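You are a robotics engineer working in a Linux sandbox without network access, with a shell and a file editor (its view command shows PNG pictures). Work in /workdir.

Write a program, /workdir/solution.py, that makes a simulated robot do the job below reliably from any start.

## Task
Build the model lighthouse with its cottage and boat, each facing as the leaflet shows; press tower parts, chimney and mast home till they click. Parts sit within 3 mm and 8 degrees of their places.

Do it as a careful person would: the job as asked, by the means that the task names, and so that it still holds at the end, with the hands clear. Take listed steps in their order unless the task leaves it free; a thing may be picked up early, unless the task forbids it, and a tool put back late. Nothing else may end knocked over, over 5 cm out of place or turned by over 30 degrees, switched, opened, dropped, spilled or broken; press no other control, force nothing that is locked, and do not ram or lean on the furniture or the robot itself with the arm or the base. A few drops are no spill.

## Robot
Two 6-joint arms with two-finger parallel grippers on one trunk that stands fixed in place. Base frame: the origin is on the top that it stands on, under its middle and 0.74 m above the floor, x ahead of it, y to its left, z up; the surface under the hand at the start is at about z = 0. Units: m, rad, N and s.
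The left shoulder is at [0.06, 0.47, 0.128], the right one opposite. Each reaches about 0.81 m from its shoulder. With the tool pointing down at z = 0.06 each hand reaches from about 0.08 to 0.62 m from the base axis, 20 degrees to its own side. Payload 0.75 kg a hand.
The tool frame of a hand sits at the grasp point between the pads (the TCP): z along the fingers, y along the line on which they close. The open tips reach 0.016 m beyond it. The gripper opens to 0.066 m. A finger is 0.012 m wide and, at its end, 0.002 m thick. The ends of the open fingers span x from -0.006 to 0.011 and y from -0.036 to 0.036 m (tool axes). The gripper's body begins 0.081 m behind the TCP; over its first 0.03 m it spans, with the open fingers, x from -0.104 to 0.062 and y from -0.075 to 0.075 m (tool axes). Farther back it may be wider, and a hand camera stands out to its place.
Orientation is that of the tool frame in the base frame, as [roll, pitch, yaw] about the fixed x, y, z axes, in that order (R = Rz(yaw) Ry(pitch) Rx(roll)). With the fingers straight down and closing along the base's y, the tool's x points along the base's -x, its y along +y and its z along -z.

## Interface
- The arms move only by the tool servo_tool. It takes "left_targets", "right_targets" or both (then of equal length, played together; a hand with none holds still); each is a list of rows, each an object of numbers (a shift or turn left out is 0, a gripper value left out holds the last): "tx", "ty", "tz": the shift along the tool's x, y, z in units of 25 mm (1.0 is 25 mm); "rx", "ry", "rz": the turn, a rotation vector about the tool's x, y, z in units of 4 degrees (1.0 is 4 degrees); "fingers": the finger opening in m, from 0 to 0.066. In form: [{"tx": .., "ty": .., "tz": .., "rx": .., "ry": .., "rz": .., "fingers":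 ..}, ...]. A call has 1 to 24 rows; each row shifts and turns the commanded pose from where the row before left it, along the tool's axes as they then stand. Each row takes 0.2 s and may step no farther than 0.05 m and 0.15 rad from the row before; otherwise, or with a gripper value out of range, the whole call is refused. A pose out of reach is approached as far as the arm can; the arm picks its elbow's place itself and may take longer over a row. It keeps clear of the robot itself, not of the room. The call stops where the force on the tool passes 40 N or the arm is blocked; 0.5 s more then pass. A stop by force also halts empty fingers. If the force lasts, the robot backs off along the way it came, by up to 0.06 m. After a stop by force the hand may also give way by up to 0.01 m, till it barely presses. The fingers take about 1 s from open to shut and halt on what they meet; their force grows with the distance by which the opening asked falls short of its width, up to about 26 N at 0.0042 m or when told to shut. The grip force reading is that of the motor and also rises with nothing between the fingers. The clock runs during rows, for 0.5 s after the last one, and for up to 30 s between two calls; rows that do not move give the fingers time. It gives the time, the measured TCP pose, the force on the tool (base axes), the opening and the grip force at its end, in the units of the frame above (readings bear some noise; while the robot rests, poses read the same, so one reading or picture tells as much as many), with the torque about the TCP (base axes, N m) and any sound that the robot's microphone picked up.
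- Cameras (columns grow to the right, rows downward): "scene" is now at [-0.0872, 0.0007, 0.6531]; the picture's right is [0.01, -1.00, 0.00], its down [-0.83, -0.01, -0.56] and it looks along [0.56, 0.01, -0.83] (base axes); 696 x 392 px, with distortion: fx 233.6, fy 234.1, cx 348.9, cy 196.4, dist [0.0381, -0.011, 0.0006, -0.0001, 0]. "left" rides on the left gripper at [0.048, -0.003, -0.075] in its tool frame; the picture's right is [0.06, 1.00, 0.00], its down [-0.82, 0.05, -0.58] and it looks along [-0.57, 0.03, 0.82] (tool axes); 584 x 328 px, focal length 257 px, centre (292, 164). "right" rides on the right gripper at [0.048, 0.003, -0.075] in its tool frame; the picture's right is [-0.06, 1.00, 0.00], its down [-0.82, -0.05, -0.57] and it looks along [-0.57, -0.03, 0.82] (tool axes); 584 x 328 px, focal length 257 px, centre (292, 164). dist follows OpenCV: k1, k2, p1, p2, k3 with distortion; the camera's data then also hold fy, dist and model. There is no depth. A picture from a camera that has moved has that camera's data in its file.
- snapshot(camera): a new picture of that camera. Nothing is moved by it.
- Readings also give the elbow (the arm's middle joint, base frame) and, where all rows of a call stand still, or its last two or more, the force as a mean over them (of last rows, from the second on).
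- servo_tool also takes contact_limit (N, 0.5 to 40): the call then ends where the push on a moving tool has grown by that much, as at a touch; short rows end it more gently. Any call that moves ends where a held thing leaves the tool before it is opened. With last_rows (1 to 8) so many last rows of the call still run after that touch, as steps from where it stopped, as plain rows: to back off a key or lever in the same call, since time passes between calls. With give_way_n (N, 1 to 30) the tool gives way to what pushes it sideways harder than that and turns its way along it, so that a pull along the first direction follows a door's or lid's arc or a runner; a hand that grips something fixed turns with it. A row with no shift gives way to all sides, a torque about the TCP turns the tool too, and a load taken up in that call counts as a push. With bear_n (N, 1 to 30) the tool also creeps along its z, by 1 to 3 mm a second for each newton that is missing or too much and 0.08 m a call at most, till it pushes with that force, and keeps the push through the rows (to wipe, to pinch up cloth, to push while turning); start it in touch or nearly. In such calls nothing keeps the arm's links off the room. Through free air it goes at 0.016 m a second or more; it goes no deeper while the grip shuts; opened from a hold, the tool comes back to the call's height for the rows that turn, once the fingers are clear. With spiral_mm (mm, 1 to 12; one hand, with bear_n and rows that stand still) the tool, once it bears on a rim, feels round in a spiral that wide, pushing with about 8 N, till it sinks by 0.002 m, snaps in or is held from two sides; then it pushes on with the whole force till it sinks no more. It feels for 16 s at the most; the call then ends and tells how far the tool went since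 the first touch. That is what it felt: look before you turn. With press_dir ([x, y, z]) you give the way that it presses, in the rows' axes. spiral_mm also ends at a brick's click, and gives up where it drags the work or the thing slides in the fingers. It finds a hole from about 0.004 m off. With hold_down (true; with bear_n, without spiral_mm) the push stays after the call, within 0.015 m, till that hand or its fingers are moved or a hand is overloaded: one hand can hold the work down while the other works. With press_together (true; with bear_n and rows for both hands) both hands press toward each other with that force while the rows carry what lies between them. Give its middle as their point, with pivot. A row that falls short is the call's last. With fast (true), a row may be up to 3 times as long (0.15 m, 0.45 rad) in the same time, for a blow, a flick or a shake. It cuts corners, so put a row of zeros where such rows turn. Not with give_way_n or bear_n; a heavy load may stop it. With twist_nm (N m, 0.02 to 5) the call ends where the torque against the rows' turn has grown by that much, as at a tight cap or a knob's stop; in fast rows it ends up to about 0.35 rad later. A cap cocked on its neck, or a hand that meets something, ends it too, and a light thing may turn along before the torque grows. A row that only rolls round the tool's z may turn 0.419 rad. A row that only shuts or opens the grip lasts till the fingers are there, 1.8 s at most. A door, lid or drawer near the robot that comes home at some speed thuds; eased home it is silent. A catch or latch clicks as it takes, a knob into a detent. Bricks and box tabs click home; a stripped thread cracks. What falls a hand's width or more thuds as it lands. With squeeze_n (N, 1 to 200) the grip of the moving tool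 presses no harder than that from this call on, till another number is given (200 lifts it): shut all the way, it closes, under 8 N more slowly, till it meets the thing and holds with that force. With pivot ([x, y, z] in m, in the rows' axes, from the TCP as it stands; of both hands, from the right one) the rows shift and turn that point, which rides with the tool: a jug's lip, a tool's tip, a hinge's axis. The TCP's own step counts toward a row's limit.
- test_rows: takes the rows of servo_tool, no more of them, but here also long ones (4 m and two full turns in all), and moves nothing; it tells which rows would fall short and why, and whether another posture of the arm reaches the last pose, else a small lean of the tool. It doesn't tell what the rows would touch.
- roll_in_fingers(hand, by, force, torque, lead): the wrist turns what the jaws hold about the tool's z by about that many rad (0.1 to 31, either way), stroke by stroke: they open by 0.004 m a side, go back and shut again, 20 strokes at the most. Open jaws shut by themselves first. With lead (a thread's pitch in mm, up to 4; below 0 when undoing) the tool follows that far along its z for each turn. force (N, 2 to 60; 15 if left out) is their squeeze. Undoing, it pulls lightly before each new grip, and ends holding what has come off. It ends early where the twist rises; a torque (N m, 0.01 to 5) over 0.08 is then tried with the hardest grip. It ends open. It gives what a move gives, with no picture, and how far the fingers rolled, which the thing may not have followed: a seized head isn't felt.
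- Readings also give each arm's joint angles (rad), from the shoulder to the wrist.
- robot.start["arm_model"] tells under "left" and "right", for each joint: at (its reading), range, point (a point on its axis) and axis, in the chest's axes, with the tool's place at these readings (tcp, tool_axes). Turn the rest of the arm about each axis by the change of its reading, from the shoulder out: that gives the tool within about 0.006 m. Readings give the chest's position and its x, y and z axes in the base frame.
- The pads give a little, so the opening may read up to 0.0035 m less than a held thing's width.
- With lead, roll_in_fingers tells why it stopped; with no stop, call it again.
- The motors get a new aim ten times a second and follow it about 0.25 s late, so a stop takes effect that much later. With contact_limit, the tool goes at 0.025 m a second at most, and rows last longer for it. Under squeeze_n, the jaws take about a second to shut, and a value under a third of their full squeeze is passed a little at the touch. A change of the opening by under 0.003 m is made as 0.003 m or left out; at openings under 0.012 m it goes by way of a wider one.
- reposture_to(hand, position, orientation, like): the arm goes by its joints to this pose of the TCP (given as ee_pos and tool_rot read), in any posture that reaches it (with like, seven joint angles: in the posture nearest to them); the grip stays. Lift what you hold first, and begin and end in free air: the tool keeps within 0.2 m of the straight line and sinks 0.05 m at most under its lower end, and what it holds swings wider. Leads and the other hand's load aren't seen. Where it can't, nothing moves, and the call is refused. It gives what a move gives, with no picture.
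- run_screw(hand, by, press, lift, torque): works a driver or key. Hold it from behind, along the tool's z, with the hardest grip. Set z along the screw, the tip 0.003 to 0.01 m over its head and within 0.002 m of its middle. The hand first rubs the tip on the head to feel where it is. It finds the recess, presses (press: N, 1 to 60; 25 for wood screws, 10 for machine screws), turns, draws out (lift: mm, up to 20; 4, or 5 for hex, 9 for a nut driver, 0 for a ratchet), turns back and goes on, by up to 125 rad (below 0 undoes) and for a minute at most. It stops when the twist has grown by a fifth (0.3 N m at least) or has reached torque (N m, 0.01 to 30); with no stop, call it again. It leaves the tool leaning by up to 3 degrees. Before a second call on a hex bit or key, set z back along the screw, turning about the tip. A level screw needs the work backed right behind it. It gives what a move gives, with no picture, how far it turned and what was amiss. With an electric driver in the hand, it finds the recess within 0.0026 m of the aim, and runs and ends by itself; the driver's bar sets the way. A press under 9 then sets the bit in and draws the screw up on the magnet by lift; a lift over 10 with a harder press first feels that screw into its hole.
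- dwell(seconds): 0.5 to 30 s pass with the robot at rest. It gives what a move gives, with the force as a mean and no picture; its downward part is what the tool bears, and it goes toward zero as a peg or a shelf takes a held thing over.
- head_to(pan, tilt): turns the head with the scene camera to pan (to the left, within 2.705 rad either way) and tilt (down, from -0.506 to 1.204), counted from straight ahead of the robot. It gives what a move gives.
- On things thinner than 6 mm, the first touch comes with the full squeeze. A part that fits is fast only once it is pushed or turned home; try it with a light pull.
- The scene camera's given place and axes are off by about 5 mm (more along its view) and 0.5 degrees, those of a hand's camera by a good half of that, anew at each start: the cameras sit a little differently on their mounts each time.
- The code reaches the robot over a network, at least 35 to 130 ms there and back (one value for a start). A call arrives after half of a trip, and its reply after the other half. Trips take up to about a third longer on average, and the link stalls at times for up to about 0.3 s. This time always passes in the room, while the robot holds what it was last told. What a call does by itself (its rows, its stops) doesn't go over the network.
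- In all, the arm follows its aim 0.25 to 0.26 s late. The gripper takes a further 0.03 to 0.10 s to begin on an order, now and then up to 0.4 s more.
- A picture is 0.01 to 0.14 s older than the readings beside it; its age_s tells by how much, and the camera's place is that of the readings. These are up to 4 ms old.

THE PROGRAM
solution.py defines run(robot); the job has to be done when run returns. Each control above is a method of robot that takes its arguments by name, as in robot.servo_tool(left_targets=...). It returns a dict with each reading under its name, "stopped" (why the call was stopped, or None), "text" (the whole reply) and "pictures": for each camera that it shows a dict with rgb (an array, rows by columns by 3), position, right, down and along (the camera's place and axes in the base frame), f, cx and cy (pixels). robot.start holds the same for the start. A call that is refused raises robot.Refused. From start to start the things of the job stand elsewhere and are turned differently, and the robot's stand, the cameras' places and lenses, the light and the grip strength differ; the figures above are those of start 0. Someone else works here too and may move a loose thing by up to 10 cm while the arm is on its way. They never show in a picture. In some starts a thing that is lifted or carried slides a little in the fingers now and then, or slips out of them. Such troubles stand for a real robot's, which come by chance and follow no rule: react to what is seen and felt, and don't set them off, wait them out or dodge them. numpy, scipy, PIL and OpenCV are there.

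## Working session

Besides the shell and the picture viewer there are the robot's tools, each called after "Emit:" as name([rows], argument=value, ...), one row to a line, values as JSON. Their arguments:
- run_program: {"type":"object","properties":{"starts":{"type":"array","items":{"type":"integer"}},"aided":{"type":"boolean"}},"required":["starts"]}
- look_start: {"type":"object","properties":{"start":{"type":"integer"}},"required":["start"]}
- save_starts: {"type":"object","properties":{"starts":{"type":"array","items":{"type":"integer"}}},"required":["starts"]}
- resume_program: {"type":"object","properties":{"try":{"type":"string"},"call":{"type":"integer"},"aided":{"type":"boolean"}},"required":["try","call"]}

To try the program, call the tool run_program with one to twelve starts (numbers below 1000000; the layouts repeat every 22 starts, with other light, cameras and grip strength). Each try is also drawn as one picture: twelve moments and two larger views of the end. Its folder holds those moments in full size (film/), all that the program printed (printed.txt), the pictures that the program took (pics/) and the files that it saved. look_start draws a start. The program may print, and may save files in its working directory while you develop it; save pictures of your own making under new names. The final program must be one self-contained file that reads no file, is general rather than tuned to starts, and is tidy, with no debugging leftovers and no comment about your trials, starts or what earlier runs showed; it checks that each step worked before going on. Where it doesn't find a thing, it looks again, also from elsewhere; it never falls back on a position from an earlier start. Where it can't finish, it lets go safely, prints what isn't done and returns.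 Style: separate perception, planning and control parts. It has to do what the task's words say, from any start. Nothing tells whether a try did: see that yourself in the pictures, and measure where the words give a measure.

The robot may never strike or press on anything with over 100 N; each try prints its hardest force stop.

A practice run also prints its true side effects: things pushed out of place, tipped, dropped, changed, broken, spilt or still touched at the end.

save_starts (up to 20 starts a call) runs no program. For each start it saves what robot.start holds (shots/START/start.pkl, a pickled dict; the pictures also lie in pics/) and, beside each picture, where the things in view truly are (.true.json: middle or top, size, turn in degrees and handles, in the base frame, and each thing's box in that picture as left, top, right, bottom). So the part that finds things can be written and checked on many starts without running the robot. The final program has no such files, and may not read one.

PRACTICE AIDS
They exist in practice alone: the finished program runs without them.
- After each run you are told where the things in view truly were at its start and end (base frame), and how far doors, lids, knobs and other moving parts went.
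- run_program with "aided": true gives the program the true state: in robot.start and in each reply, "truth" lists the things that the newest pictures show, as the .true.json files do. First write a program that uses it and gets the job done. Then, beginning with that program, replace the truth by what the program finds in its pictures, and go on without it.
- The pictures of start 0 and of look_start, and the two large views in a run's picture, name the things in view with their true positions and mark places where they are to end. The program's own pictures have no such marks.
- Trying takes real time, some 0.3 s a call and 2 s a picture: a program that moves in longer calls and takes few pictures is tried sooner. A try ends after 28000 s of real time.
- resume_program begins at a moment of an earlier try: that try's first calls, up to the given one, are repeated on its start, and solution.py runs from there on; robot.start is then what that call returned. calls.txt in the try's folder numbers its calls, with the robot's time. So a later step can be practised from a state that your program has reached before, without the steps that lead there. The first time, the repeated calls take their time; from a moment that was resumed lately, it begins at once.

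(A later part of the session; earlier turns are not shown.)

```bash
cd /workdir && cat src/50_belief.py src/55_world.py
```

```text
# ======================================================================================
# Perception: the joint estimate of arms, cameras and things
# ======================================================================================

class Belief:
    """A Kalman filter over small corrections to everything that is only roughly known."""

    def __init__(self):
        self.covariance = np.zeros((0, 0))
        self.owners = []

    def enrol(self, owner, covariance):
        """Gives an owner its slots in the state."""
        start = len(self.covariance)
        self.covariance = np.pad(self.covariance, (0, len(covariance)))
        self.owners.append(owner)
        owner.slots = slice(start, start + len(covariance))
        self.reset(owner.slots, covariance)

    def reset(self, slots, covariance):
        self.covariance[slots] = self.covariance[:, slots] = 0
        self.covariance[slots, slots] = covariance

    def locate(self, node):
        """The pose of a node in the base frame, and how it depends on the state."""
        pose, own = node.local()
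        matrix = np.zeros((6, len(self.covariance)))
        matrix[:, node.slots] = own
        if node.parent is None:
            return pose, matrix
        above, inherited = self.locate(node.parent)
        axes = above[:3, :3]
        return above @ pose, lever(axes @ pose[:3, 3]) @ inherited + np.kron(np.eye(2), axes) @ matrix

    def relative(self, node, other):
        """The pose of a node, and how its place relative to another depends on the state."""
        pose, matrix = self.locate(node)
        if other is not None:
            base, base_matrix = self.locate(other)
            matrix = matrix - lever(pose[:3, 3] - base[:3, 3]) @ base_matrix
        return pose, matrix

    def doubt(self, node, other=None):
        matrix = self.relative(node, other)[1]
        return matrix @ self.covariance @ matrix.T

    def absorb(self, matrix, prior, step, information):
        """Takes in a fit that moved a relative pose with this prior by step."""
        gain = np.linalg.solve(prior, matrix @ self.covariance).T
        shrink = prior - np.linalg.inv(np.linalg.inv(prior) + information)
        self.covariance = self.covariance - gain @ shrink @ gain.T
        self.covariance = (self.covariance + self.covariance.T) / 2
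        change = gain @ step
        for owner in self.owners:
            owner.correct(change[owner.slots])

    def measure(self, node, other, pose, information):
        """Takes in that a node has this pose, judged from the other node, in the ways that the information covers."""
        now, matrix = self.relative(node, other)
        prior = matrix @ self.covariance @ matrix.T + spread(0.02 * MM, 0.01 * DEG)
        step = np.linalg.solve(np.linalg.inv(prior) + information, information @ difference(pose, now))
        self.absorb(matrix, prior, step, information)

    def attach(self, node, parent, noise):
        """Hangs a node on another parent where it stands, adding noise given in the base frame."""
        pose, matrix = self.relative(node, parent)
        above = np.eye(4) if parent is None else self.locate(parent)[0]
        back = np.kron(np.eye(2), above[:3, :3].T)
        change = np.eye(len(self.covariance))
        change[node.slots] = back @ matrix
        self.covariance = change @ self.covariance @ change.T
        self.covariance[node.slots, node.slots] += back @ noise @ back.T
        node.parent, node.pose = parent, inverse(above) @ pose


class Node:
    """A rigid frame with a pose in its parent's frame, or in the base frame."""

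    def __init__(self, belief, pose, covariance, parent=None):
        self.pose, self.parent = pose, parent
        belief.enrol(self, covariance)

    def local(self):
        return self.pose, np.eye(6)

    def correct(self, change):
        self.pose = nudge(self.pose, change)

    def placed(self):
        return self.local()[0] if self.parent is None else self.parent.placed() @ self.pose


class Thing(Node):
    def __init__(self, belief, name, kind, pose, covariance):
        super().__init__(belief, pose, covariance)
        self.name, self.kind = name, kind
        self.lost = False        # it isn't where it was
        self.examined = False    # how it lies and faces has been seen from close by
        self.home = False        # it has been seen to sit in its place

    def known(self):
        return not self.lost and (not isinstance(self.parent, Thing) or self.parent.known())

    def middle(self):
        return apply(self.placed(), self.kind.mesh.middle)

    def upright(self):
        return self.placed()[2, 2] > 0.97


class Tool(Node):
    """Where an arm's tool truly is: its readings corrected by joint offsets, a shifted and tilted base,
    and a small local error that fades as the arm moves on."""

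    PRIOR = np.diag(np.r_[np.array([1.5, 1.2, 1.5, 4.5, 3, 3]) * DEG, [7 * MM] * 3, [0.5 * DEG] * 2] ** 2)
    LOCAL = spread(0.6 * MM, 0.15 * DEG)

    def __init__(self, belief, side, joints):
        self.belief, self.side, self.joints, self.parent = belief, side, joints, None
        self.errors = np.zeros(17)
        belief.enrol(self, np.pad(self.PRIOR, (0, 6)) + np.pad(self.LOCAL, (11, 0)))

    def correct(self, change):
        self.errors = self.errors + change

    def base(self):
        return nudge(frame(SHOULDER[self.side]), np.r_[self.errors[6:11], 0]) @ frame(-SHOULDER[self.side])

    def links_at(self, joints):
        base = self.base()
        upper, fore, tool = (base @ link for link in links(self.side, joints + self.errors[:6]))
        return upper, fore, frame(tool[..., :3, 3] + self.errors[11:14], cv2.Rodrigues(self.errors[14:])[0] @ tool[..., :3, :3])

    def at(self, joints):
        return self.links_at(joints)[2]

    def joints_for(self, pose):
        """The joint readings at which the tool truly has this pose."""
        pose = frame(pose[..., :3, 3] - self.errors[11:14], cv2.Rodrigues(-self.errors[14:])[0] @ pose[..., :3, :3])
        return backward(self.side, inverse(self.base()) @ pose) - self.errors[:6]

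    def local(self):
        pose = self.at(self.joints)
        return pose, np.c_[jacobian(self.side, self.joints + self.errors[:6]),
                           lever(pose[:3, 3] - SHOULDER[self.side])[:, :5], np.eye(6)]

    def note(self, joints):
        """Takes a new reading."""
        kept = np.exp(-norm((joints - self.joints) * (1, 1, 1, 0.4, 0.6, 0.3)) / 0.4)
        slots, covariance = slice(self.slots.stop - 6, self.slots.stop), self.belief.covariance
        self.joints = joints
        self.errors[11:] *= kept
        covariance[slots] *= kept
        covariance[:, slots] *= kept
        covariance[slots, slots] += (1 - kept ** 2) * self.LOCAL
# ======================================================================================
# Perception: the world
# ======================================================================================

def reading(reply, side):
    return frame(reply[side + "_ee_pos"], Rotation.from_euler("xyz", reply[side + "_tool_rot"]).as_matrix())


def joints_in(reply, side):
    """The joint angles; the pose is read more finely than the joints are."""
    coarse, fine = np.delete(reply[side + "_joint angles"], 2), backward(side, reading(reply, side))
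    return fine if np.abs(fine - coarse).max() < 0.03 else coarse


@dataclass(eq=False)
class Shot:
    """A hand camera's picture with the state of its arm."""
    view: View
    side: str
    joints: np.ndarray
    qualities: dict = field(default_factory=dict)    # of the fit of each thing
    absent: list = field(default_factory=list)       # the things that should show plainly, but don't

    def sight(self, target):
        return unit(target - self.view.pose[:3, 3])


class Ground:
    """A map of the table: how far each place is from its edge, and from clutter that lies on it."""

    CELL, CLUTTER_TOP = 0.005, 0.15

    def __init__(self):
        self.low = WORKSPACE[0] - WORKSPACE[1] - 0.2
        self.shape = np.rint(2 * (WORKSPACE[1] + 0.2) / self.CELL).astype(int)
        self.inland, self.room = np.ones(self.shape), np.ones(self.shape)

    def survey(self, view, things, middle):
        """Maps the table that has these things on it and reaches to the middle."""
        places = np.pad(np.moveaxis(np.indices(self.shape), 0, -1) * self.CELL + self.low, ((0, 0), (0, 0), (0, 1)))
        pixels = view.pixels(places)
        seen = view.lookup(view.usable, pixels)
        known = seen & view.lookup(view.cover([apply(thing.placed(), thing.kind.mesh.hull) for thing in things], 2), pixels)
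        tones = view.lookup(view.tones(), pixels) - PALETTE["table"][:3]
        bare = opened(seen & (norm(tones / (0.12, 0.16, 1)) < 1), 3)
        regions = cv2.connectedComponents((bare | known).astype("u1"))[1]
        low = view.lookup(view.cover([apply(thing.placed(), thing.kind.mesh.hull) for thing in things if thing.kind.mesh.high[2] < 0.02]), pixels)
        cells = np.argwhere((regions == regions[self.cells(middle[None])]) & (bare | low))
        table = cv2.fillConvexPoly(np.zeros(self.shape, "u1"), cv2.convexHull(cells[:, ::-1].astype("i4")), 1)
        self.inland = cv2.distanceTransform(table, cv2.DIST_L2, 5) * self.CELL
        own = (np.min([norm(places - SHOULDER[side]) for side in SIDES], 0) < 0.24) | (places[..., 0] < 0.15)
        clutter = opened((self.inland > 0) & seen & ~bare & ~known & ~own, 13)
        self.room = np.minimum(cv2.distanceTransform((~clutter).astype("u1"), cv2.DIST_L2, 5) * self.CELL, 1)

    def cells(self, points):
        return tuple(np.clip(np.rint((points[:, :2] - self.low) / self.CELL).astype(int), 0, self.shape - 1).T)

    def distance(self, points):
        """How far points are from the table and the clutter on it."""
        return np.minimum(points[:, 2], np.hypot(self.room[self.cells(points)], np.maximum(points[:, 2] - self.CLUTTER_TOP, 0)))

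    def firm(self, points, margin):
        return self.inland[self.cells(points)] > margin


def opened(mask, width):
    """The parts of a mask that are at least so many cells wide."""
    return cv2.morphologyEx(mask.astype("u1"), cv2.MORPH_OPEN, cv2.getStructuringElement(cv2.MORPH_ELLIPSE, (width, width))) > 0


class World:
    """What is known about the things on the table, the arms and their cameras."""

    def __init__(self, start):
        self.belief, self.things, self.ground = Belief(), {}, Ground()
        self.tools = {side: Tool(self.belief, side, joints_in(start, side)) for side in SIDES}
        self.openings = {side: start[side + "_opening"] for side in SIDES}
        self.mounts = {side: inverse(reading(start, side)) @ View(start["pictures"][side]).pose for side in SIDES}
        self.cameras = {side: Node(self.belief, self.mounts[side], MOUNT_DOUBT, self.tools[side]) for side in SIDES}

    def put(self, name, kind, pose, covariance, beside=None):
        """Enters a thing, or gives a known one a fresh place. The covariance may be relative to another node."""
        if name not in self.things:
            self.things[name] = Thing(self.belief, name, kind, pose, covariance)
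        thing = self.things[name]
        thing.pose, thing.parent, thing.lost = pose if beside is None else inverse(beside.placed()) @ pose, beside, False
        self.belief.reset(thing.slots, np.zeros((6, 6)))
        self.belief.attach(thing, None, covariance)
        return thing

    def loosen(self, thing, noise):
        """Allows for a thing having shifted by so much (base frame)."""
        self.belief.attach(thing, thing.parent, noise)

    def present(self):
        return [thing for thing in self.things.values() if thing.known()]

    def knows(self, name):
        return name in self.things and self.things[name].known()

    def held(self, side):
        return [thing for thing in self.present() if thing.parent is self.tools[side]]

    def near(self, place, reach):
        """The things within reach of a place, nearest first."""
        distances = {thing: norm(thing.middle() - place) - thing.kind.mesh.radius for thing in self.present()}
        return sorted((thing for thing in distances if distances[thing] < reach), key=distances.get)

    def seat(self, kind):
        """Where a piece belongs."""
        return self.things[kind.on].placed() @ frame(np.array(kind.seat) * MM)

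    def floor(self, points):
        """The height of the table, tray or island under points."""
        heights = np.zeros(len(points))
        for thing in self.present():
            for pose, half, _ in thing.kind.solids if thing.kind.name in ("tray", "island") else ():
                inside = (np.abs(apply(inverse(thing.placed() @ pose), points)[:, :2]) < half[:2]).all(1)
                heights = np.maximum(heights, (pose[2, 3] + half[2]) * inside * (half[:2].min() > 0.02))
        return heights

    def bodies(self, without=None):
        return [(thing.kind.mesh, thing.placed()) for thing in self.present() if thing is not without]

    def take(self, picture, side):
        """Makes a shot of a hand camera's picture, with the fingers masked."""
        view, tool = View(picture), self.tools[side]
        joints = backward(side, view.pose @ inverse(self.mounts[side]))
        if np.abs(joints - tool.joints).max() < 0.05:
            tool.note(joints)
        view.pose = self.cameras[side].placed()
        view.usable &= ~view.cover([apply(tool.placed(), cloud) for cloud in finger_hulls(self.openings[side])], 2)
        return Shot(view, side, tool.joints)

    def views(self, shots):
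        """The views of shots, placed by what is now known about the arms."""
        for shot in shots:
            shot.view.pose = self.tools[shot.side].at(shot.joints) @ self.cameras[shot.side].pose
        return [shot.view for shot in shots]

    def match(self, view, camera, thing, slack=0):
        """Fits a thing in a view. Gives None if it is out of sight."""
        pose, matrix = self.belief.relative(thing, camera)
        bodies = [(thing.kind.mesh, pose)] + self.bodies(thing)
        outline = view.outline(bodies)
        if outline is None or len(outline.points) * outline.gap < 30 or outline.share < 0.2:
            return None
        prior = matrix @ self.belief.covariance @ matrix.T + view.bias(thing.kind.mesh, pose, outline) + slack
        fit = register(view, bodies, prior, outline)
        if fit is None:
            return None
        colours = colour_match(view, [(thing.kind.mesh, fit.pose)] + bodies[1:])
        found = Match(matrix, prior, difference(fit.pose, pose), fit.information, fit.quality * min(colours / 0.45, 1),
                     outline.share)
        if surprise(found.step, prior) > 30:
            found.quality = 0.0
        return found

    def sight(self, shot, thing, slack=None):
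        """Fits a thing in a shot and learns from it; slack is how far it may have been shifted since it was last seen.

        Gives the quality of the fit, or None if the thing is out of sight.
        """
        view, camera = shot.view, self.cameras[shot.side]
        view.pose = camera.placed()
        found = self.match(view, camera, thing)
        if found is None:
            return None
        freer = None if slack is None else self.match(view, camera, thing, slack)
        if freer and freer.quality > max(found.quality - 0.03, GOOD_FIT) and surprise(freer.step, found.prior) > 14:
            self.loosen(thing, slack)
            found = self.match(view, camera, thing) or found
        if found.quality > GOOD_FIT:
            self.belief.absorb(found.matrix, found.prior, found.step, found.information)
            view.pose = camera.placed()
        shot.qualities[thing.name] = found.quality
        if found.quality < POOR_FIT and found.share > 0.45:
            shot.absent.append(thing)
        return found.quality


@dataclass
class Match:
    matrix: np.ndarray          # how the thing's pose, judged from the camera, depends on the state
    prior: np.ndarray
    step: np.ndarray            # from the expected pose to the one that fits
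    information: np.ndarray
    quality: float
    share: float                # how much of the thing's edges is in sight


def surprise(step, covariance):
    return step @ np.linalg.solve(covariance, step)


MOUNT_DOUBT = spread(1.6 * MM, 0.25 * DEG)
GOOD_FIT, POOR_FIT = 0.4, 0.25
```

```bash
cd /workdir && cat src/58_search.py src/60_room.py
```

```text
# ======================================================================================
# Perception: finding things whose place isn't known
# ======================================================================================

@dataclass(eq=False)
class Guess:
    kind: Kind
    pose: np.ndarray
    score: float
    level: bool = True    # it lies on level ground

    def doubt(self, shift, angle):
        return resting_doubt(self.kind, self.pose, shift, angle) if self.level else spread(shift + MM, angle)


def resting_doubt(kind, pose, shift, angle):
    """The covariance of a pose on level ground."""
    spins = kind.round and abs(pose[2, 2]) > 0.99
    return spread((shift, shift, 0.4 * MM), (0.15 * DEG, 0.15 * DEG, 0.1 * DEG if spins else angle))


def orientations(kind, rest, step):
    """A resting pose turned all round, with the piece's middle over the origin."""
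    rest = shifted(rest, -apply(rest, kind.mesh.middle) * (1, 1, 0))
    upright = abs(rest[2, 2]) > 0.99
    angles = [0] if kind.round and upright else np.arange(0, 360 / (kind.fold if upright else 1 + kind.reversible), step)
    return frame(rotation=turn(2, np.array(angles) * DEG)) @ rest


def sampled(view, mask, seen, materials):
    """For points in a camera's frame: how much they look like the materials, and how much that counts."""
    index = np.clip(np.rint(view.project(seen)), 0, view.size - 1).astype(int)
    weight = mask[index[..., 1], index[..., 0]] / np.maximum(norm(seen), 0.2) ** 2
    return view.likeness()[materials, index[..., 1], index[..., 0]], weight


def paint_scores(views, masks, mesh, pose, places):
    """How well the colours agree with a body in this pose, shifted to each of the places."""
    points, normals, paint = mesh.scatter(60)
    points, normals = apply(pose, points), normals @ pose[:3, :3].T
    total, weight = np.zeros(len(places)), np.full(len(places), 8.0)
    for view, mask in zip(views, masks):
        seen = apply(inverse(view.pose), places)[:, None] + points @ view.pose[:3, :3]
        likeness, shown = sampled(view, mask, seen, paint)
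        shown *= np.maximum(-(unit(seen) * (normals @ view.pose[:3, :3])).sum(-1), 0)
        total += (shown * likeness).sum(1)
        weight += shown.sum(1)
    return total / weight


def blob_scores(views, masks, mesh, middles):
    """How much a small body's main colour shows at these points, and how much around them."""
    main = np.bincount(mesh.paint, mesh.areas).argmax()
    ring = turn(2, np.arange(6) * 60 * DEG)[:, 0] * (1.2 * mesh.radius + 3 * MM)
    totals, weights = np.zeros((2, len(middles))), np.ones((2, len(middles)))
    for view, mask in zip(views, masks):
        seen = apply(inverse(view.pose), middles)
        likeness, shown = sampled(view, mask, seen, main)
        totals[0] += likeness * shown
        weights[0] += shown
        some = np.flatnonzero(shown)
        likeness, shown = sampled(view, mask, seen[some, None] + ring, main)
        totals[1, some] += (likeness * shown).sum(1)
        weights[1, some] += shown.sum(1)
    return totals / weights


def colour_peaks(world, views, masks, kind, poses, allowed, count):
    """The places on the ground where the colours suit a piece best, each as a score and the poses that suit it."""
    mesh, small = kind.mesh, not kind.large
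    places = ground_grid(np.clip(mesh.radius / 8, 2.5 * MM, 20 * MM))
    places = places[allowed(places)]
    around = np.zeros(len(places))
    if small:
        places[:, 2] = world.floor(places)
        within, around = blob_scores(views, masks, mesh, places + apply(poses[0], mesh.middle))
        order = np.argsort(around - within)[:1200]
        order = order[within[order] - around[order] > 0.1]
        places, around = places[order], around[order]
    if not len(places):
        return []
    scores, peaks = np.array([paint_scores(views, masks, mesh, pose, places) for pose in poses]) - 0.7 * around, []
    while len(peaks) < count and scores.max() > 0.15:
        near = norm(places - places[scores.max(0).argmax()]) < 0.8 * mesh.radius + 5 * MM
        local = np.where(near, scores, 0)
        best = [index for index in np.argsort(-local.max(1))[:8 if small else None] if local[index].max() > 0.75 * local.max()]
        peaks.append((local.max(), [shifted(poses[index], places[local[index].argmax()]) for index in best]))
        scores[:, near] = 0
    return peaks


def appraise(world, views, kind, poses, level):
    """Fits a piece from rough poses at one place, and judges it by edges and colours in all views."""
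    others, mesh = world.bodies(), kind.mesh
    outlines = [(view, view.outline([(mesh, poses[0])] + others)) for view in views]
    weights = {view: outline.share ** 2 * np.sqrt(len(outline.points) * outline.gap)
               for view, outline in outlines if outline is not None and outline.share > 0.25}
    ranked = sorted(weights, key=weights.get, reverse=True)[:3]
    guesses = [Guess(kind, pose, 0.0, level) for pose in poses]
    for rank, view in enumerate(ranked):
        for guess in guesses:
            bodies = [(mesh, guess.pose)] + others
            outline = view.outline(bodies)
            doubt = guess.doubt(3 * MM, 3 * DEG) if rank else guess.doubt(3 * MM + mesh.radius / 10, 9 * DEG)
            fit = None if outline is None else register(view, bodies, doubt, outline)
            if fit is not None:
                merit = fit.quality * np.sqrt(colour_match(view, [(mesh, fit.pose)] + others))
                guess.score += merit * weights[view] / sum(weights[view] for view in ranked)
                guess.pose = guess.pose if rank else fit.pose
        guesses = sorted(guesses, key=lambda guess: -guess.score)[:3]
    return guesses[0]


def guess_places(world, views, kind, resting, allowed, count=3, level=True):
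    """The best few explanations of the views by a piece in one of these resting poses."""
    grounds = ("tray", "island") if kind.on and kind.name in world.things else ("tray",)
    known = [apply(thing.placed(), thing.kind.mesh.hull) for thing in world.present() if thing.kind.name not in grounds]
    masks = [view.usable & ~view.cover(known) for view in views]
    peaks = [peak for rest in resting for peak in colour_peaks(world, views, masks, kind, orientations(kind, rest, 20), allowed, count)]
    guesses = [appraise(world, views, kind, poses, level) for _, poses in sorted(peaks, key=lambda peak: -peak[0])[:14]]
    return sorted(guesses, key=lambda guess: -guess.score)


def footprint(kind, pose):
    return cv2.convexHull(apply(pose, kind.mesh.hull)[:, :2].astype("f4") / MM)


def clashes(guess, thing):
    """Whether a guess takes up the ground that a known thing of its own sort stands on."""
    if thing.parent is not None or not (thing.kind.large if guess.kind.large else thing.kind.on):
        return False
    a, b = footprint(guess.kind, guess.pose), footprint(thing.kind, thing.placed())
    return cv2.intersectConvexConvex(a, b)[0] > 0.3 * min(cv2.contourArea(a), cv2.contourArea(b))


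def first_rests(kind):
    """How a piece is laid out at first: upright, and one that tips easily also on its side."""
    return [shifted(rests(kind)[0], UP * 3 * MM * (kind.stand == "holder"))] + rests(kind)[1:] * (kind.name == "chimney")


def enter(world, guess):
    return world.put(guess.kind.name, guess.kind, guess.pose, guess.doubt(2 * MM, 5 * DEG), world.things["island"])


def identify(world, views, resting, allowed, thresholds):
    """Enters the missing pieces that the views show, the clearest first. Gives them with their scores."""
    scores = {}
    for least in thresholds:
        guesses = [guess for kind in PARTS if not world.knows(kind.name)
                   for guess in guess_places(world, views, kind, resting(kind), lambda places: allowed(kind, places))]
        for guess in sorted(guesses, key=lambda guess: -guess.score):
            if guess.score > least and not world.knows(guess.kind.name) and not any(clashes(guess, thing) for thing in world.present()):
                scores[enter(world, guess)] = guess.score
    return scores


def recognise(world, views, thing, place):
    """Settles from close views how a piece lies at a place, trying the likely ways first. It is lost if it isn't there."""
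    kind, thing.lost, best = thing.kind, True, Guess(thing.kind, None, 0.42)
    ways = [(first_rests(kind), True), (rests(kind), True), (tumbles(kind), False)]
    for resting, level in ways if len(views) > 1 else ways[:1]:
        guesses = guess_places(world, views, kind, resting, lambda places: norm((places - place)[:, :2]) < 0.03, 2, level)
        if guesses and guesses[0].score > best.score + 0.03:
            best = guesses[0]
        if best.score > 0.68:
            break
    if best.pose is not None:
        enter(world, best)
    return best.score


def facings(world, views, thing):
    """The poses in which a piece shows much the same outline, and how well the colours in the views suit each."""
    kind, pose, others = thing.kind, thing.placed(), world.bodies(thing)
    poses = pose @ frame(rotation=turn(2, np.arange(kind.facings) * 2 * np.pi / kind.facings))
    scores = np.zeros(len(poses))
    for view in views:
        grids = [interior(view, [(kind.mesh, pose)] + others, 500) for pose in poses[[0, len(poses) // 2]]]
        pixels = np.vstack([grid[0] for grid in grids])
        if len(pixels) > 20:
            odds = np.log(np.array([likelihood(view.lookup(view.tones(), pixels), material) for material in range(len(MATERIALS))]) + 3)
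            odds[0] = odds[:3].max(0)
            paints = np.array([view.cast([(kind.mesh, pose)], pixels)[2] for pose in poses])
            scores += odds[paints, np.arange(len(pixels))].sum(1) * grids[0][2] / 2
    return poses, scores - scores.max()
# ======================================================================================
# Planning: what is in the way
# ======================================================================================

FAR = 0.04    # wider gaps aren't told apart
LEEWAY = np.array([0.1, 0.07, 0.1, 0.2, 0.08, 0.2])    # plans keep so far from the limits of the joints

# Balls that fill the links of an arm: x, y, z and radius
UPPER_BALLS = np.array([(0, 0, z, 28) for z in (100, 140, 180, 220, 255)] + [(0, 0, 290, 48), (60, 0, 300, 56)]) * MM
FORE_BALLS = np.array([(0, 0, 55, 45), (0, 0, 105, 34), (0, 0, 150, 34), (0, 0, 200, 38), (0, 0, 250, 38), (0, 0, 300, 42)]) * MM
HAND_BALLS = np.array([(0, 0, -165, 40), (0, 0, -130, 40), (-82, 0, -115, 32), (-50, 0, -122, 30)] + [
    (x, y * side, z, radius) for x, y, z, radius in ((46, 9, -90, 20), (0, 22, -105, 32), (0, 57, -98, 26))
    for side in (1, -1)]) * MM
FINGER_BALLS = np.array([(2.5 + x * side, y, z, radius) for side in (1, -1) for x, y, z, radius in (
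    (5, 1, 15, 1), (5, 2, 9, 2.5), (5.5, 3.5, 0, 4), (6, 5.5, -12, 6), (7, 8, -27, 9), (8, 11, -45, 12), (8, 14, -65, 16))]) * MM


def hand_balls(opening):
    finger = FINGER_BALLS + (0, opening / 2, 0, 0)
    return np.vstack([HAND_BALLS, finger, finger * (1, -1, 1, 1)])


@lru_cache
def piece_balls(kind):
    points = kind.mesh.scatter(50)[0]
    return np.c_[points, np.full(len(points), 0.15 * kind.mesh.radius)]


def carried(pose, balls):
    centres = apply(pose, balls[:, :3])
    return np.concatenate([centres, np.broadcast_to(balls[:, 3:], centres.shape[:-1] + (1,))], -1)


def arm_balls(tool, joints, hand):
    """The balls of an arm at these joint readings; hand are those that ride with the tool."""
    return np.concatenate([carried(link, balls) for link, balls in zip(tool.links_at(joints), (UPPER_BALLS, FORE_BALLS, hand))], -2)


def arm_solids(tool):
    upper, fore, hand = tool.links_at(tool.joints)
    return [block(70, 90, 0, 335, pose=upper), block(84, 100, -45, 340, radius=40, pose=fore),
            block(170, 150, -170, -70, (-20, 0), 40, hand), block(40, 100, -70, 18, pose=hand)]


class Room:
    """Everything that one arm has to keep clear of."""

    def __init__(self, world, without=(), arm=None):
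        self.ground, self.groups = world.ground, []
        for thing in world.present():
            if thing not in without:
                self.add([(thing.placed() @ pose, half, radius) for pose, half, radius in thing.kind.solids])
        if arm is not None:
            self.add(arm_solids(world.tools[arm]))

    def add(self, solids):
        middles = np.array([pose[:3, 3] for pose, _, _ in solids])
        extents = np.array([np.abs(pose[:3, :3]) @ half for pose, half, _ in solids])
        self.groups.append(((middles - extents).min(0), (middles + extents).max(0),
                            [(inverse(pose), half, radius) for pose, half, radius in solids]))

    def gaps(self, balls):
        """How far each ball is from the nearest obstacle."""
        points, radii = balls[..., :3].reshape(-1, 3), balls[..., 3].ravel()
        distances = np.minimum(self.ground.distance(points), FAR + radii)
        lows, highs = points.T - distances, points.T + distances
        for low, high, solids in self.groups:
            near = np.flatnonzero(((highs > low[:, None]) & (lows < high[:, None])).all(0))
            for to_solid, half, radius in solids if len(near) else ():
                outside = np.abs(apply(to_solid, points[near])) - half
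                beside = norm(np.maximum(outside[:, :2] + radius, 0)) - radius
                distances[near] = np.minimum(distances[near], np.hypot(np.maximum(beside, 0), np.maximum(outside[:, 2], 0)))
        return (distances - radii).reshape(balls.shape[:-1])


def riding_balls(world, side):
    """The balls of a hand as it is now, and of what it holds."""
    held = [carried(thing.pose, piece_balls(thing.kind)) for thing in world.held(side)]
    return np.vstack([hand_balls(world.openings[side]), *held])


def shortfall(value, wanted, span):
    return (np.maximum(wanted - value, 0) / span) ** 2


def strain(joints):
    """How awkward a posture is; infinite where it is too near the limits."""
    cost = (shortfall(joints[..., 2], 0.95, 0.3) + shortfall(joints[..., 4], 0.65, 0.25) + shortfall(-joints[..., 4], -1.7, 0.3)
            + 0.15 * joints[..., 3] ** 2 + 0.05 * joints[..., 5] ** 2)
    return np.where(((joints > LOWEST + LEEWAY) & (joints < HIGHEST - LEEWAY)).all(-1), cost, np.inf)


# ======================================================================================
# Planning: paths
# ======================================================================================

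TRAVEL = np.array([0.5, 0.5, 0.4, 0.2, 0.2, 0.1])    # about so far the hand moves with each radian of a joint


def between(start, end, step=0.012):
    return np.linspace(start, end, int(np.abs(end - start) @ TRAVEL / step) + 2)


def plan_path(world, side, goal, margin=0.02):
    """Joint angles to go through to reach the goal. The margin is kept except close to both ends."""
    tool, room, hand = world.tools[side], Room(world, world.held(side), OTHER[side]), riding_balls(world, side)
    ends = arm_balls(tool, np.array([tool.joints, goal]), hand)
    end_gaps = room.gaps(ends)

    def free(path):
        balls = arm_balls(tool, path, hand)
        needed = (end_gaps[:, None] + 0.25 * norm(balls[..., :3] - ends[:, None, :, :3])).min(0)
        return (room.gaps(balls) > np.minimum(needed, margin) - 2 * MM).all(1)

    if free(between(tool.joints, goal)).all():
        return [goal]
    random = np.random.default_rng(0)
    for scatter in (0.5, 1, 2):
        nodes = tool.joints + np.clip(random.uniform(-0.3, 1.3, (150, 1)), 0, 1) * (goal - tool.joints)
        nodes += scatter * random.random((150, 1)) * random.normal((0, -0.6, 0.2, 0, 0, 0), (0.25, 0.4, 0.5, 0.3, 0.4, 0.2), (150, 6))
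        nodes = np.vstack([tool.joints, goal, nodes[within_range(nodes) & free(nodes)][:70]])
        lengths, checked = norm((nodes[:, None] - nodes) * TRAVEL) + 0.03, set()
        for _ in range(400):
            total, next_node = dijkstra(lengths, indices=1, return_predecessors=True)
            if np.isinf(total[0]):
                break
            route = [0]
            while route[-1] != 1:
                route.append(next_node[route[-1]])
            for a, b in zip(route, route[1:]):
                if (a, b) not in checked and not free(between(nodes[a], nodes[b])).all():
                    lengths[a, b] = lengths[b, a] = np.inf
                    break
                checked.add((a, b))
            else:
                return list(nodes[route[1:]])
    if margin > 0.008:
        return plan_path(world, side, goal, margin / 2)
    raise Trouble(f"there is no free path for the {side} arm")


# ======================================================================================
# Planning: viewpoints
# ======================================================================================

CLEAR_RAY = np.array([-0.42, 0, 0.907])    # in the tool frame: along it the hand's camera looks out between open fingertips


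def plan_view(world, sides, target, distance, merit, margin=0.025):
    """The arm and the joint angles for a look at a target; merit rates lines of sight. None if there is no way."""
    azimuths, leans = np.meshgrid(np.arange(0, 360, 15) * DEG, np.arange(-40, 56, 7.5) * DEG)
    rotations = np.tile(leaning(azimuths.ravel(), leans.ravel()), (3, 1, 1))
    scales = np.repeat([1, 1.25, 1.6], azimuths.size)
    sights = rotations @ CLEAR_RAY
    eyes = target - sights * (distance * scales)[:, None]
    best = (np.inf, None)
    for side in sides:
        tool, room = world.tools[side], Room(world, world.held(side), OTHER[side] if world.held(OTHER[side]) else None)
        joints = tool.joints_for(frame(eyes - rotations @ world.mounts[side][:3, 3], rotations))
        cost = 0.3 * strain(joints) + 2 * (scales - 1) - merit(sights) + 0.5 * norm((joints - tool.joints) * TRAVEL)
        fit = np.flatnonzero(np.isfinite(cost))
        if len(fit):
            clear = room.gaps(arm_balls(tool, joints[fit], riding_balls(world, side))).min(1) > margin
            line = np.linspace(eyes[fit], target - sights[fit] * 0.06, 16, axis=1)
            hidden = room.gaps(np.pad(line, ((0, 0), (0, 0), (0, 1)), constant_values=0.008)).min(1) < 0
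            cost = np.where(clear, cost[fit] + 3 * hidden, np.inf)
            if cost.min() < best[0]:
                best = (cost.min(), (side, joints[fit[cost.argmin()]]))
    return best[1]
```

```bash
cd /workdir && cat src/64_holds.py src/90_job.py
```

```text
# ======================================================================================
# Planning: grasps and regrasps
# ======================================================================================

STIFFNESS = np.array([50, 370, 330, 12, 44, 12])    # of the joints, in N m / rad
PAD = np.array([2.5, 0, 16]) * MM                   # the middle of the fingers' ends in the tool frame
TIP_CORNERS = PAD + np.array([(-6, 0, 0), (6, 0, 0)]) * MM
STEEPEST = 62 * DEG
REGRASP = 4                                         # the cost of one more move


@dataclass(eq=False)
class Hold:
    """A way to grip a piece."""
    tool: np.ndarray        # in the piece's frame
    contact: np.ndarray     # likewise, midway between the pads
    width: float
    exact: bool             # the piece stays as it is when the fingers close
    cost: float


def level_from_above(upward):
    """Whether a tool points down enough and closes level; upward is the vertical in the tool's frame."""
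    return (upward[..., 2] < -np.cos(STEEPEST)) & (np.abs(upward[..., 1]) < 0.14)


def hold_at(contact, rotation, bite, resting):
    """The tool's pose with a contact so far behind the fingertips, raised to keep them off the ground in all resting poses."""
    tool = frame(contact - rotation @ (PAD - UP * bite), rotation)
    for rest in resting:
        if level_from_above(rest[2, :3] @ rotation):
            tool = shifted(tool, rest[2, :3] * max(2.2 * MM - apply(rest @ tool, TIP_CORNERS)[:, 2].min(), 0))
    return tool


@lru_cache
def exact_holds(kind):
    resting = [pose for rest in rests(kind) for pose in (spun(kind, rest) if abs(rest[2, 2]) < 0.97 else [rest])]
    return [Hold(hold_at(np.array(contact) * MM, rotation, bite * MM, resting), np.array(contact) * MM, width * MM, True, cost)
            for cost, grips in ((0, kind.grips), (2.5, kind.spare_grips)) for azimuth, width, contact, bite in grips
            for rotation in leaning(azimuth * DEG, np.arange(-180, 180, 5) * DEG)]


def pinches(kind, pose):
    """Rough holds from all round, in the middle and at the near end, good enough to shift a piece on the ground."""
    pose, middle = spun(kind, pose)[0], np.array(kind.grips[0][2]) * MM
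    rest, hull = shifted(pose, -UP * apply(pose, kind.mesh.hull)[:, 2].min()), kind.mesh.hull - middle
    holds = []
    for azimuth in np.arange(0, 360, 10) * DEG:
        ahead, across = turn(2, azimuth).T[:2] @ pose[:3, :3]
        width, near = 2 * np.abs(hull @ across).max(), (hull @ ahead).min() + 0.015
        for shift in ([0, near] if near < -0.005 else [0]) if width < WIDE_OPEN - 0.006 else []:
            contact = middle + shift * ahead
            holds += [Hold(hold_at(contact, rotation, 3 * MM, [rest]), contact, width, False, 1.5 - 60 * shift)
                      for rotation in pose[:3, :3].T @ leaning(azimuth, np.array([0, 20, 35, 42, 47, 50, 53, 56]) * DEG)]
    return holds


def opening_for(width, fitting=False):
    return min(width + (0.009 if fitting else 0.016), WIDE_OPEN)


def approach(kind, tool, fitting):
    """The shifts from a tool's pose at a piece to the station just over it, and to the one clear of it."""
    back = -tool[..., :3, 2]
    over = UP * ((kind.rise + 14) if fitting else 20) * MM
    return over, over + (0.04 * back if fitting else 0.025 * back + 0.03 * UP)


def yielding(side, joints, force):
    """How far the joints give under a force that the fingertips exert."""
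    matrix = jacobian(side, joints)
    torque = np.cross(forward(side, joints)[..., :3, :3] @ (PAD / 2), force)
    return ((matrix[..., :3, :] * force[:, None]).sum(-2) + (matrix[..., 3:, :] * torque[..., None]).sum(-2)) / STIFFNESS


def spun(kind, pose):
    """The poses of a piece that differ from this one only by its symmetry, as far as they suit a level grip."""
    if not kind.round:
        return pose @ frame(rotation=turn(2, np.arange(kind.fold) * 2 * np.pi / kind.fold))
    angles = np.arange(0, 360, 10) * DEG if abs(pose[2, 2]) > 0.97 else np.arctan2(pose[2, 1], pose[2, 0]) + np.array([0, np.pi])
    poses = pose @ frame(rotation=turn(2, angles))
    if kind.reversible and pose[2, 2] < 0.97:
        return np.r_[poses, poses @ frame(2 * kind.mesh.middle, turn(1, np.pi))]
    return poses


@dataclass
class Move:
    """One arm takes a piece from where it is and puts it elsewhere."""
    thing: Thing
    side: str
    hold: Hold
    source: np.ndarray      # the poses of the piece; a round one is turned about its axis to suit the hold
    target: np.ndarray
    final: bool             # the target is its seat


class Station:
    """A place where a piece can stand, with the cost of holding it there by each arm and hold."""

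    def __init__(self, world, thing, holds, pose, fitting=False):
        self.world, self.thing, self.holds, self.fitting, self.checked = world, thing, holds, fitting, False
        self.poses = spun(thing.kind, pose)
        held, exact = np.array([hold.tool for hold in holds]), np.array([hold.exact for hold in holds])
        as_it_lies = (self.poses[:, 2, :3] @ spun(thing.kind, thing.placed())[0, 2, :3] > 0.99) & (not fitting)
        self.hold, self.spin = np.nonzero(level_from_above(self.poses[:, 2, :3] @ held[:, :3, :3]) & (exact[:, None] | as_it_lies))
        self.tools = self.poses[self.spin] @ held[self.hold]
        self.shifts = [0 * UP, *approach(thing.kind, self.tools, fitting)]
        self.joints = {side: np.array([world.tools[side].joints_for(shifted(self.tools, shift)) for shift in self.shifts])
                       for side in SIDES}
        self.costs = {side: self.posture_costs(side) + np.array([hold.cost for hold in holds])[self.hold] for side in SIDES}

    def posture_costs(self, side):
        joints = self.joints[side]
        lean = np.arctan2(-self.tools[:, 2, 0], -self.tools[:, 2, 2])
        cost = strain(joints).max(0) + np.where(np.ptp(joints, axis=0).max(1) < 0.9, 0, np.inf)
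        cost += ((lean - 22 * DEG) / ((30 if self.fitting else 50) * DEG)) ** 2
        if self.fitting and self.thing.kind.clicks:
            cost += (norm(yielding(side, joints[0], -20 * UP)) / 0.1) ** 2
        return np.where(np.isfinite(cost), cost, np.inf)

    def check(self, least=0.0):
        """Adds the cost of coming close to other things; gaps under the least aren't allowed."""
        room, widths = Room(self.world, without=[self.thing]), np.array([hold.width for hold in self.holds])[self.hold].round(3)
        for side in SIDES:
            for width in np.unique(widths[np.isfinite(self.costs[side])]):
                some = np.flatnonzero(np.isfinite(self.costs[side]) & (widths == width))
                joints = self.joints[side][:, some]
                hand = np.vstack([hand_balls(opening_for(width, self.fitting)), hand_balls(width)[len(HAND_BALLS):]])
                balls = arm_balls(self.world.tools[side], np.r_[joints, [joints[1:].mean(0)]], hand)
                gaps = room.gaps(balls).min(0)
                wanted = 3 * MM + 0.35 * balls[0, ..., 3]
                load = room.gaps(carried(shifted(self.poses[self.spin[some]], self.shifts[2][some]), piece_balls(self.thing.kind))).min(1)
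                self.costs[side][some] += np.where((gaps.min(1) > least) & (load > 0), shortfall(gaps, wanted, wanted).sum(1)
                                                   + shortfall(load, 0.015, 0.015), np.inf)
        self.checked = True

    def table(self):
        """The least cost for each arm and hold."""
        table = np.full((2, len(self.holds)), np.inf)
        for row, side in zip(table, SIDES):
            np.minimum.at(row, self.hold, self.costs[side])
        return table.ravel()

    def pose_for(self, side, hold):
        return self.poses[self.spin[np.where(self.hold == hold, self.costs[side], np.inf).argmin()]]


def free_spots(world, thing, count=14):
    """Level places on the table and the trays, spread over the arms' reach, where a piece can be put with room around it."""
    places, radius = ground_grid(0.01), thing.kind.mesh.radius
    reaches = np.array([norm((places - SHOULDER[side])[:, :2]) for side in SIDES])
    keep = world.ground.firm(places, radius + 0.04) & (reaches.min(0) > 0.33) & (reaches.min(0) < 0.7)
    places, shared = places[keep], reaches.max(0)[keep] < 0.72
    places[:, 2] = world.floor(places)
    room = Room(world, without=[thing])
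    ring = np.c_[turn(2, np.arange(12) * 30 * DEG)[:, 0] * (radius + 0.008), np.full(12, MM)]
    even = room.gaps(carried(frame(places + 0.008 * UP), np.r_[ring, ring * (0.5, 0.5, 1, 1)])).min(1) > 0.006
    even &= np.ptp(world.floor((places[:, None] + ring[:, :3]).reshape(-1, 3)).reshape(len(places), -1), axis=1) == 0
    even &= places[:, 2] < SEA_TOP * MM / 2
    places, shared = places[even], shared[even]
    space = room.gaps(carried(frame(places + 0.03 * UP), ring * (1.5, 1.5, 1, 0))).mean(1)
    spots, apart = [], np.full(len(places), 0.15)
    while len(spots) < count and len(places) and apart.max() > 0.02:
        spots.append(places[(apart * (1 + shared) * space ** 2).argmax()])
        apart = np.minimum(apart, norm(places - spots[-1]))
    return spots


def spare_stations(world, thing, holds, resting, suitable=lambda spot: True):
    return [Station(world, thing, holds, shifted(pose, spot)) for spot in filter(suitable, free_spots(world, thing))
            for rest in resting for pose in orientations(thing.kind, rest, 30)]


def nearest_rest(kind, pose):
    """The resting pose that has the same side down as this pose."""
    return max(rests(kind), key=lambda rest: -abs(rest[2, 2] - pose[2, 2]) if kind.round else rest[2, :3] @ pose[2, :3])


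def first_move(source, ways, goals, penalties=0):
    """The cost and the first move of the cheapest chain from the source, maybe by way of other stations, to one of the goals."""
    stations = [source, *ways, *goals]
    tables = np.array([station.table() for station in stations]) + penalties
    while True:
        to_go = np.where(np.arange(len(stations)) > len(ways), 0, np.inf)
        for _ in range(4):
            to_go = np.minimum(to_go, REGRASP + (tables + (tables + to_go[:, None]).min(0)).min(1))
        if np.isinf(to_go[0]):
            return np.inf, None
        holds, chain, onward = [], [0], (tables + to_go[:, None]).min(0)
        while to_go[chain[-1]]:
            holds.append((tables[chain[-1]] + onward).argmin())
            chain.append((tables[:, holds[-1]] + to_go).argmin())
        unchecked = [index for index in chain if not stations[index].checked]
        if not unchecked:
            side, hold = divmod(holds[0], len(source.holds))
            side, target = SIDES[side], stations[chain[1]]
            return to_go[0], Move(source.thing, side, source.holds[hold], source.pose_for(side, hold),
                                  target.pose_for(side, hold), target.fitting)
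        for index in unchecked:
            stations[index].check()
            tables[index] = stations[index].table() + penalties


def shunned(holds, failed):
    """Extra costs for the holds that are like those of moves that have failed."""
    axes = np.array([hold.tool[:3, 2] for hold in holds])
    costs = np.zeros((len(SIDES), len(holds)))
    for move in failed:
        costs[SIDES.index(move.side)] += 1.5 * (axes @ move.hold.tool[:3, 2] > 0.99)
    return costs.ravel()


def stable_rests(kind):
    """The resting poses in which a piece can be left; the beacon stands upright only in its holder."""
    return rests(kind)[1:2] if kind.stand == "holder" else [
        rest for rest in rests(kind) if (np.abs(np.abs(rest[2, :3]).max() - 1) < 0.01 and not (kind.lathed and rest[2, 2] < -0.9))]


def move_to_seat(world, thing, failed):
    """The next move that brings a piece toward its seat: straight there, or to another place if no one hold does well.

    A piece whose facing matters is first stood up, so that it can be seen.
    """
    kind, pose, holds = thing.kind, thing.placed(), exact_holds(thing.kind)

    def goals():
        if kind.facings > 1 and not thing.upright():
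            return spare_stations(world, thing, holds, rests(kind)[:1])
        return [Station(world, thing, holds, world.seat(kind), True)]

    cost, move = first_move(Station(world, thing, holds, pose), [], goals(), shunned(holds, failed))
    if cost < 2 * REGRASP + 3:
        return move
    holds, resting = holds + pinches(kind, pose), stable_rests(kind)
    ways = spare_stations(world, thing, holds, resting[:1] if thing.upright() else resting)
    return first_move(Station(world, thing, holds, pose), ways, goals(), shunned(holds, failed))[1]


def move_aside(world, thing, place):
    """A move that takes a piece well away from a place."""
    holds = exact_holds(thing.kind)
    goals = spare_stations(world, thing, holds, [nearest_rest(thing.kind, thing.placed())], lambda spot: norm(spot - place) > 0.24)
    return first_move(Station(world, thing, holds, thing.placed()), [], goals)[1]


def plan_move(world, thing, failed=()):
    """The next move for a piece; if it can't be reached, one that takes a loose piece out of the way."""
    move, place = move_to_seat(world, thing, failed), thing.middle()
    for other in world.near(place, 0.22):
        if move is None and other is not thing and other.kind.on and other.parent is None:
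            other.lost = True
            helps = move_to_seat(world, thing, failed) is not None
            other.lost = False
            move = move_aside(world, other, place) if helps else None
    if move is None:
        raise Trouble(f"no arm can bring the {thing.name} to its place")
    return move


def plan_onward(world, move, seat):
    """The rest of a move, with the piece just as the fingers now have it: to its seat if wanted and possible, else to the ground."""
    thing, side = move.thing, move.side
    hold = Hold(inverse(thing.pose), move.hold.contact, move.hold.width, True, 0)
    for resting in [None] * seat + [stable_rests(thing.kind)[:1], rests(thing.kind), [thing.placed()]]:
        stations = [Station(world, thing, [hold], world.seat(thing.kind), True)] if resting is None else spare_stations(
            world, thing, [hold], [lying(thing.kind, -rest[2, :3]) for rest in resting])
        for station in stations:
            station.check(-3 * MM)
        best = min(stations, key=lambda station: station.costs[side].min(initial=np.inf), default=None)
        if best and np.isfinite(best.costs[side].min(initial=np.inf)):
            return Move(thing, side, hold, move.source, best.pose_for(side, 0), best.fitting)
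    raise Trouble(f"there is no place to put the {thing.name} down")
# ======================================================================================
# Control: the job
# ======================================================================================

MOST_STEPS = 14    # for one part


class Job:
    def __init__(self, robot):
        self.robot, self.world = robot, World(robot.start)
        self.arms = {side: Arm(robot, self.world, side) for side in SIDES}
        self.scout = Scout(robot, self.world, self.arms)
        self.handler, self.failed, self.steps = None, {kind: [] for kind in PARTS}, Counter()

    def pending(self):
        return [kind for kind in PARTS if not (kind.name in self.world.things and self.world.things[kind.name].home)]

    def prepare(self):
        for arm in self.arms.values():
            arm.sync(arm.tool.joints + (LAG_RISING + LAG_FALLING) / 2)
        self.scout.survey_table()
        self.scout.take_stock()

    def build(self):
        while self.pending():
            self.step(self.pending()[0])

    def step(self, kind):
        """Takes a part one step toward its place, and gets clear if that goes wrong."""
        self.steps[kind] += 1
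        if self.steps[kind] > MOST_STEPS:
            raise Trouble(f"the {kind.name} can't be got into its place")
        try:
            self.advance(kind)
        except (Trouble, self.robot.Refused) as trouble:
            print(f"{kind.name}: {trouble}")
            if self.handler is not None:
                self.failed[kind].append(self.handler.move)
                with suppress(Trouble, self.robot.Refused):
                    self.handler.back_off()

    def advance(self, kind):
        world, scout, handler = self.world, self.scout, self.handler
        if handler is not None and handler.holding():
            scout.find_fixtures()
            handler.move = plan_onward(world, handler.move, False)
        else:
            self.handler = None
            scout.find_missing()
            thing = world.things[kind.name]
            if not thing.examined and (kind.facings > 1 or not thing.upright() or self.steps[kind] > 1):
                scout.examine(thing)
                scout.find_missing()
            handler = self.handler = Handler(scout, plan_move(world, thing, self.failed[kind]))
            handler.pick()
            if handler.move.final:
                handler.move = plan_onward(world, handler.move, True)
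        handler.fit() if handler.move.final else handler.set_down()


def run(robot):
    job = Job(robot)
    job.prepare()
    job.build()
```

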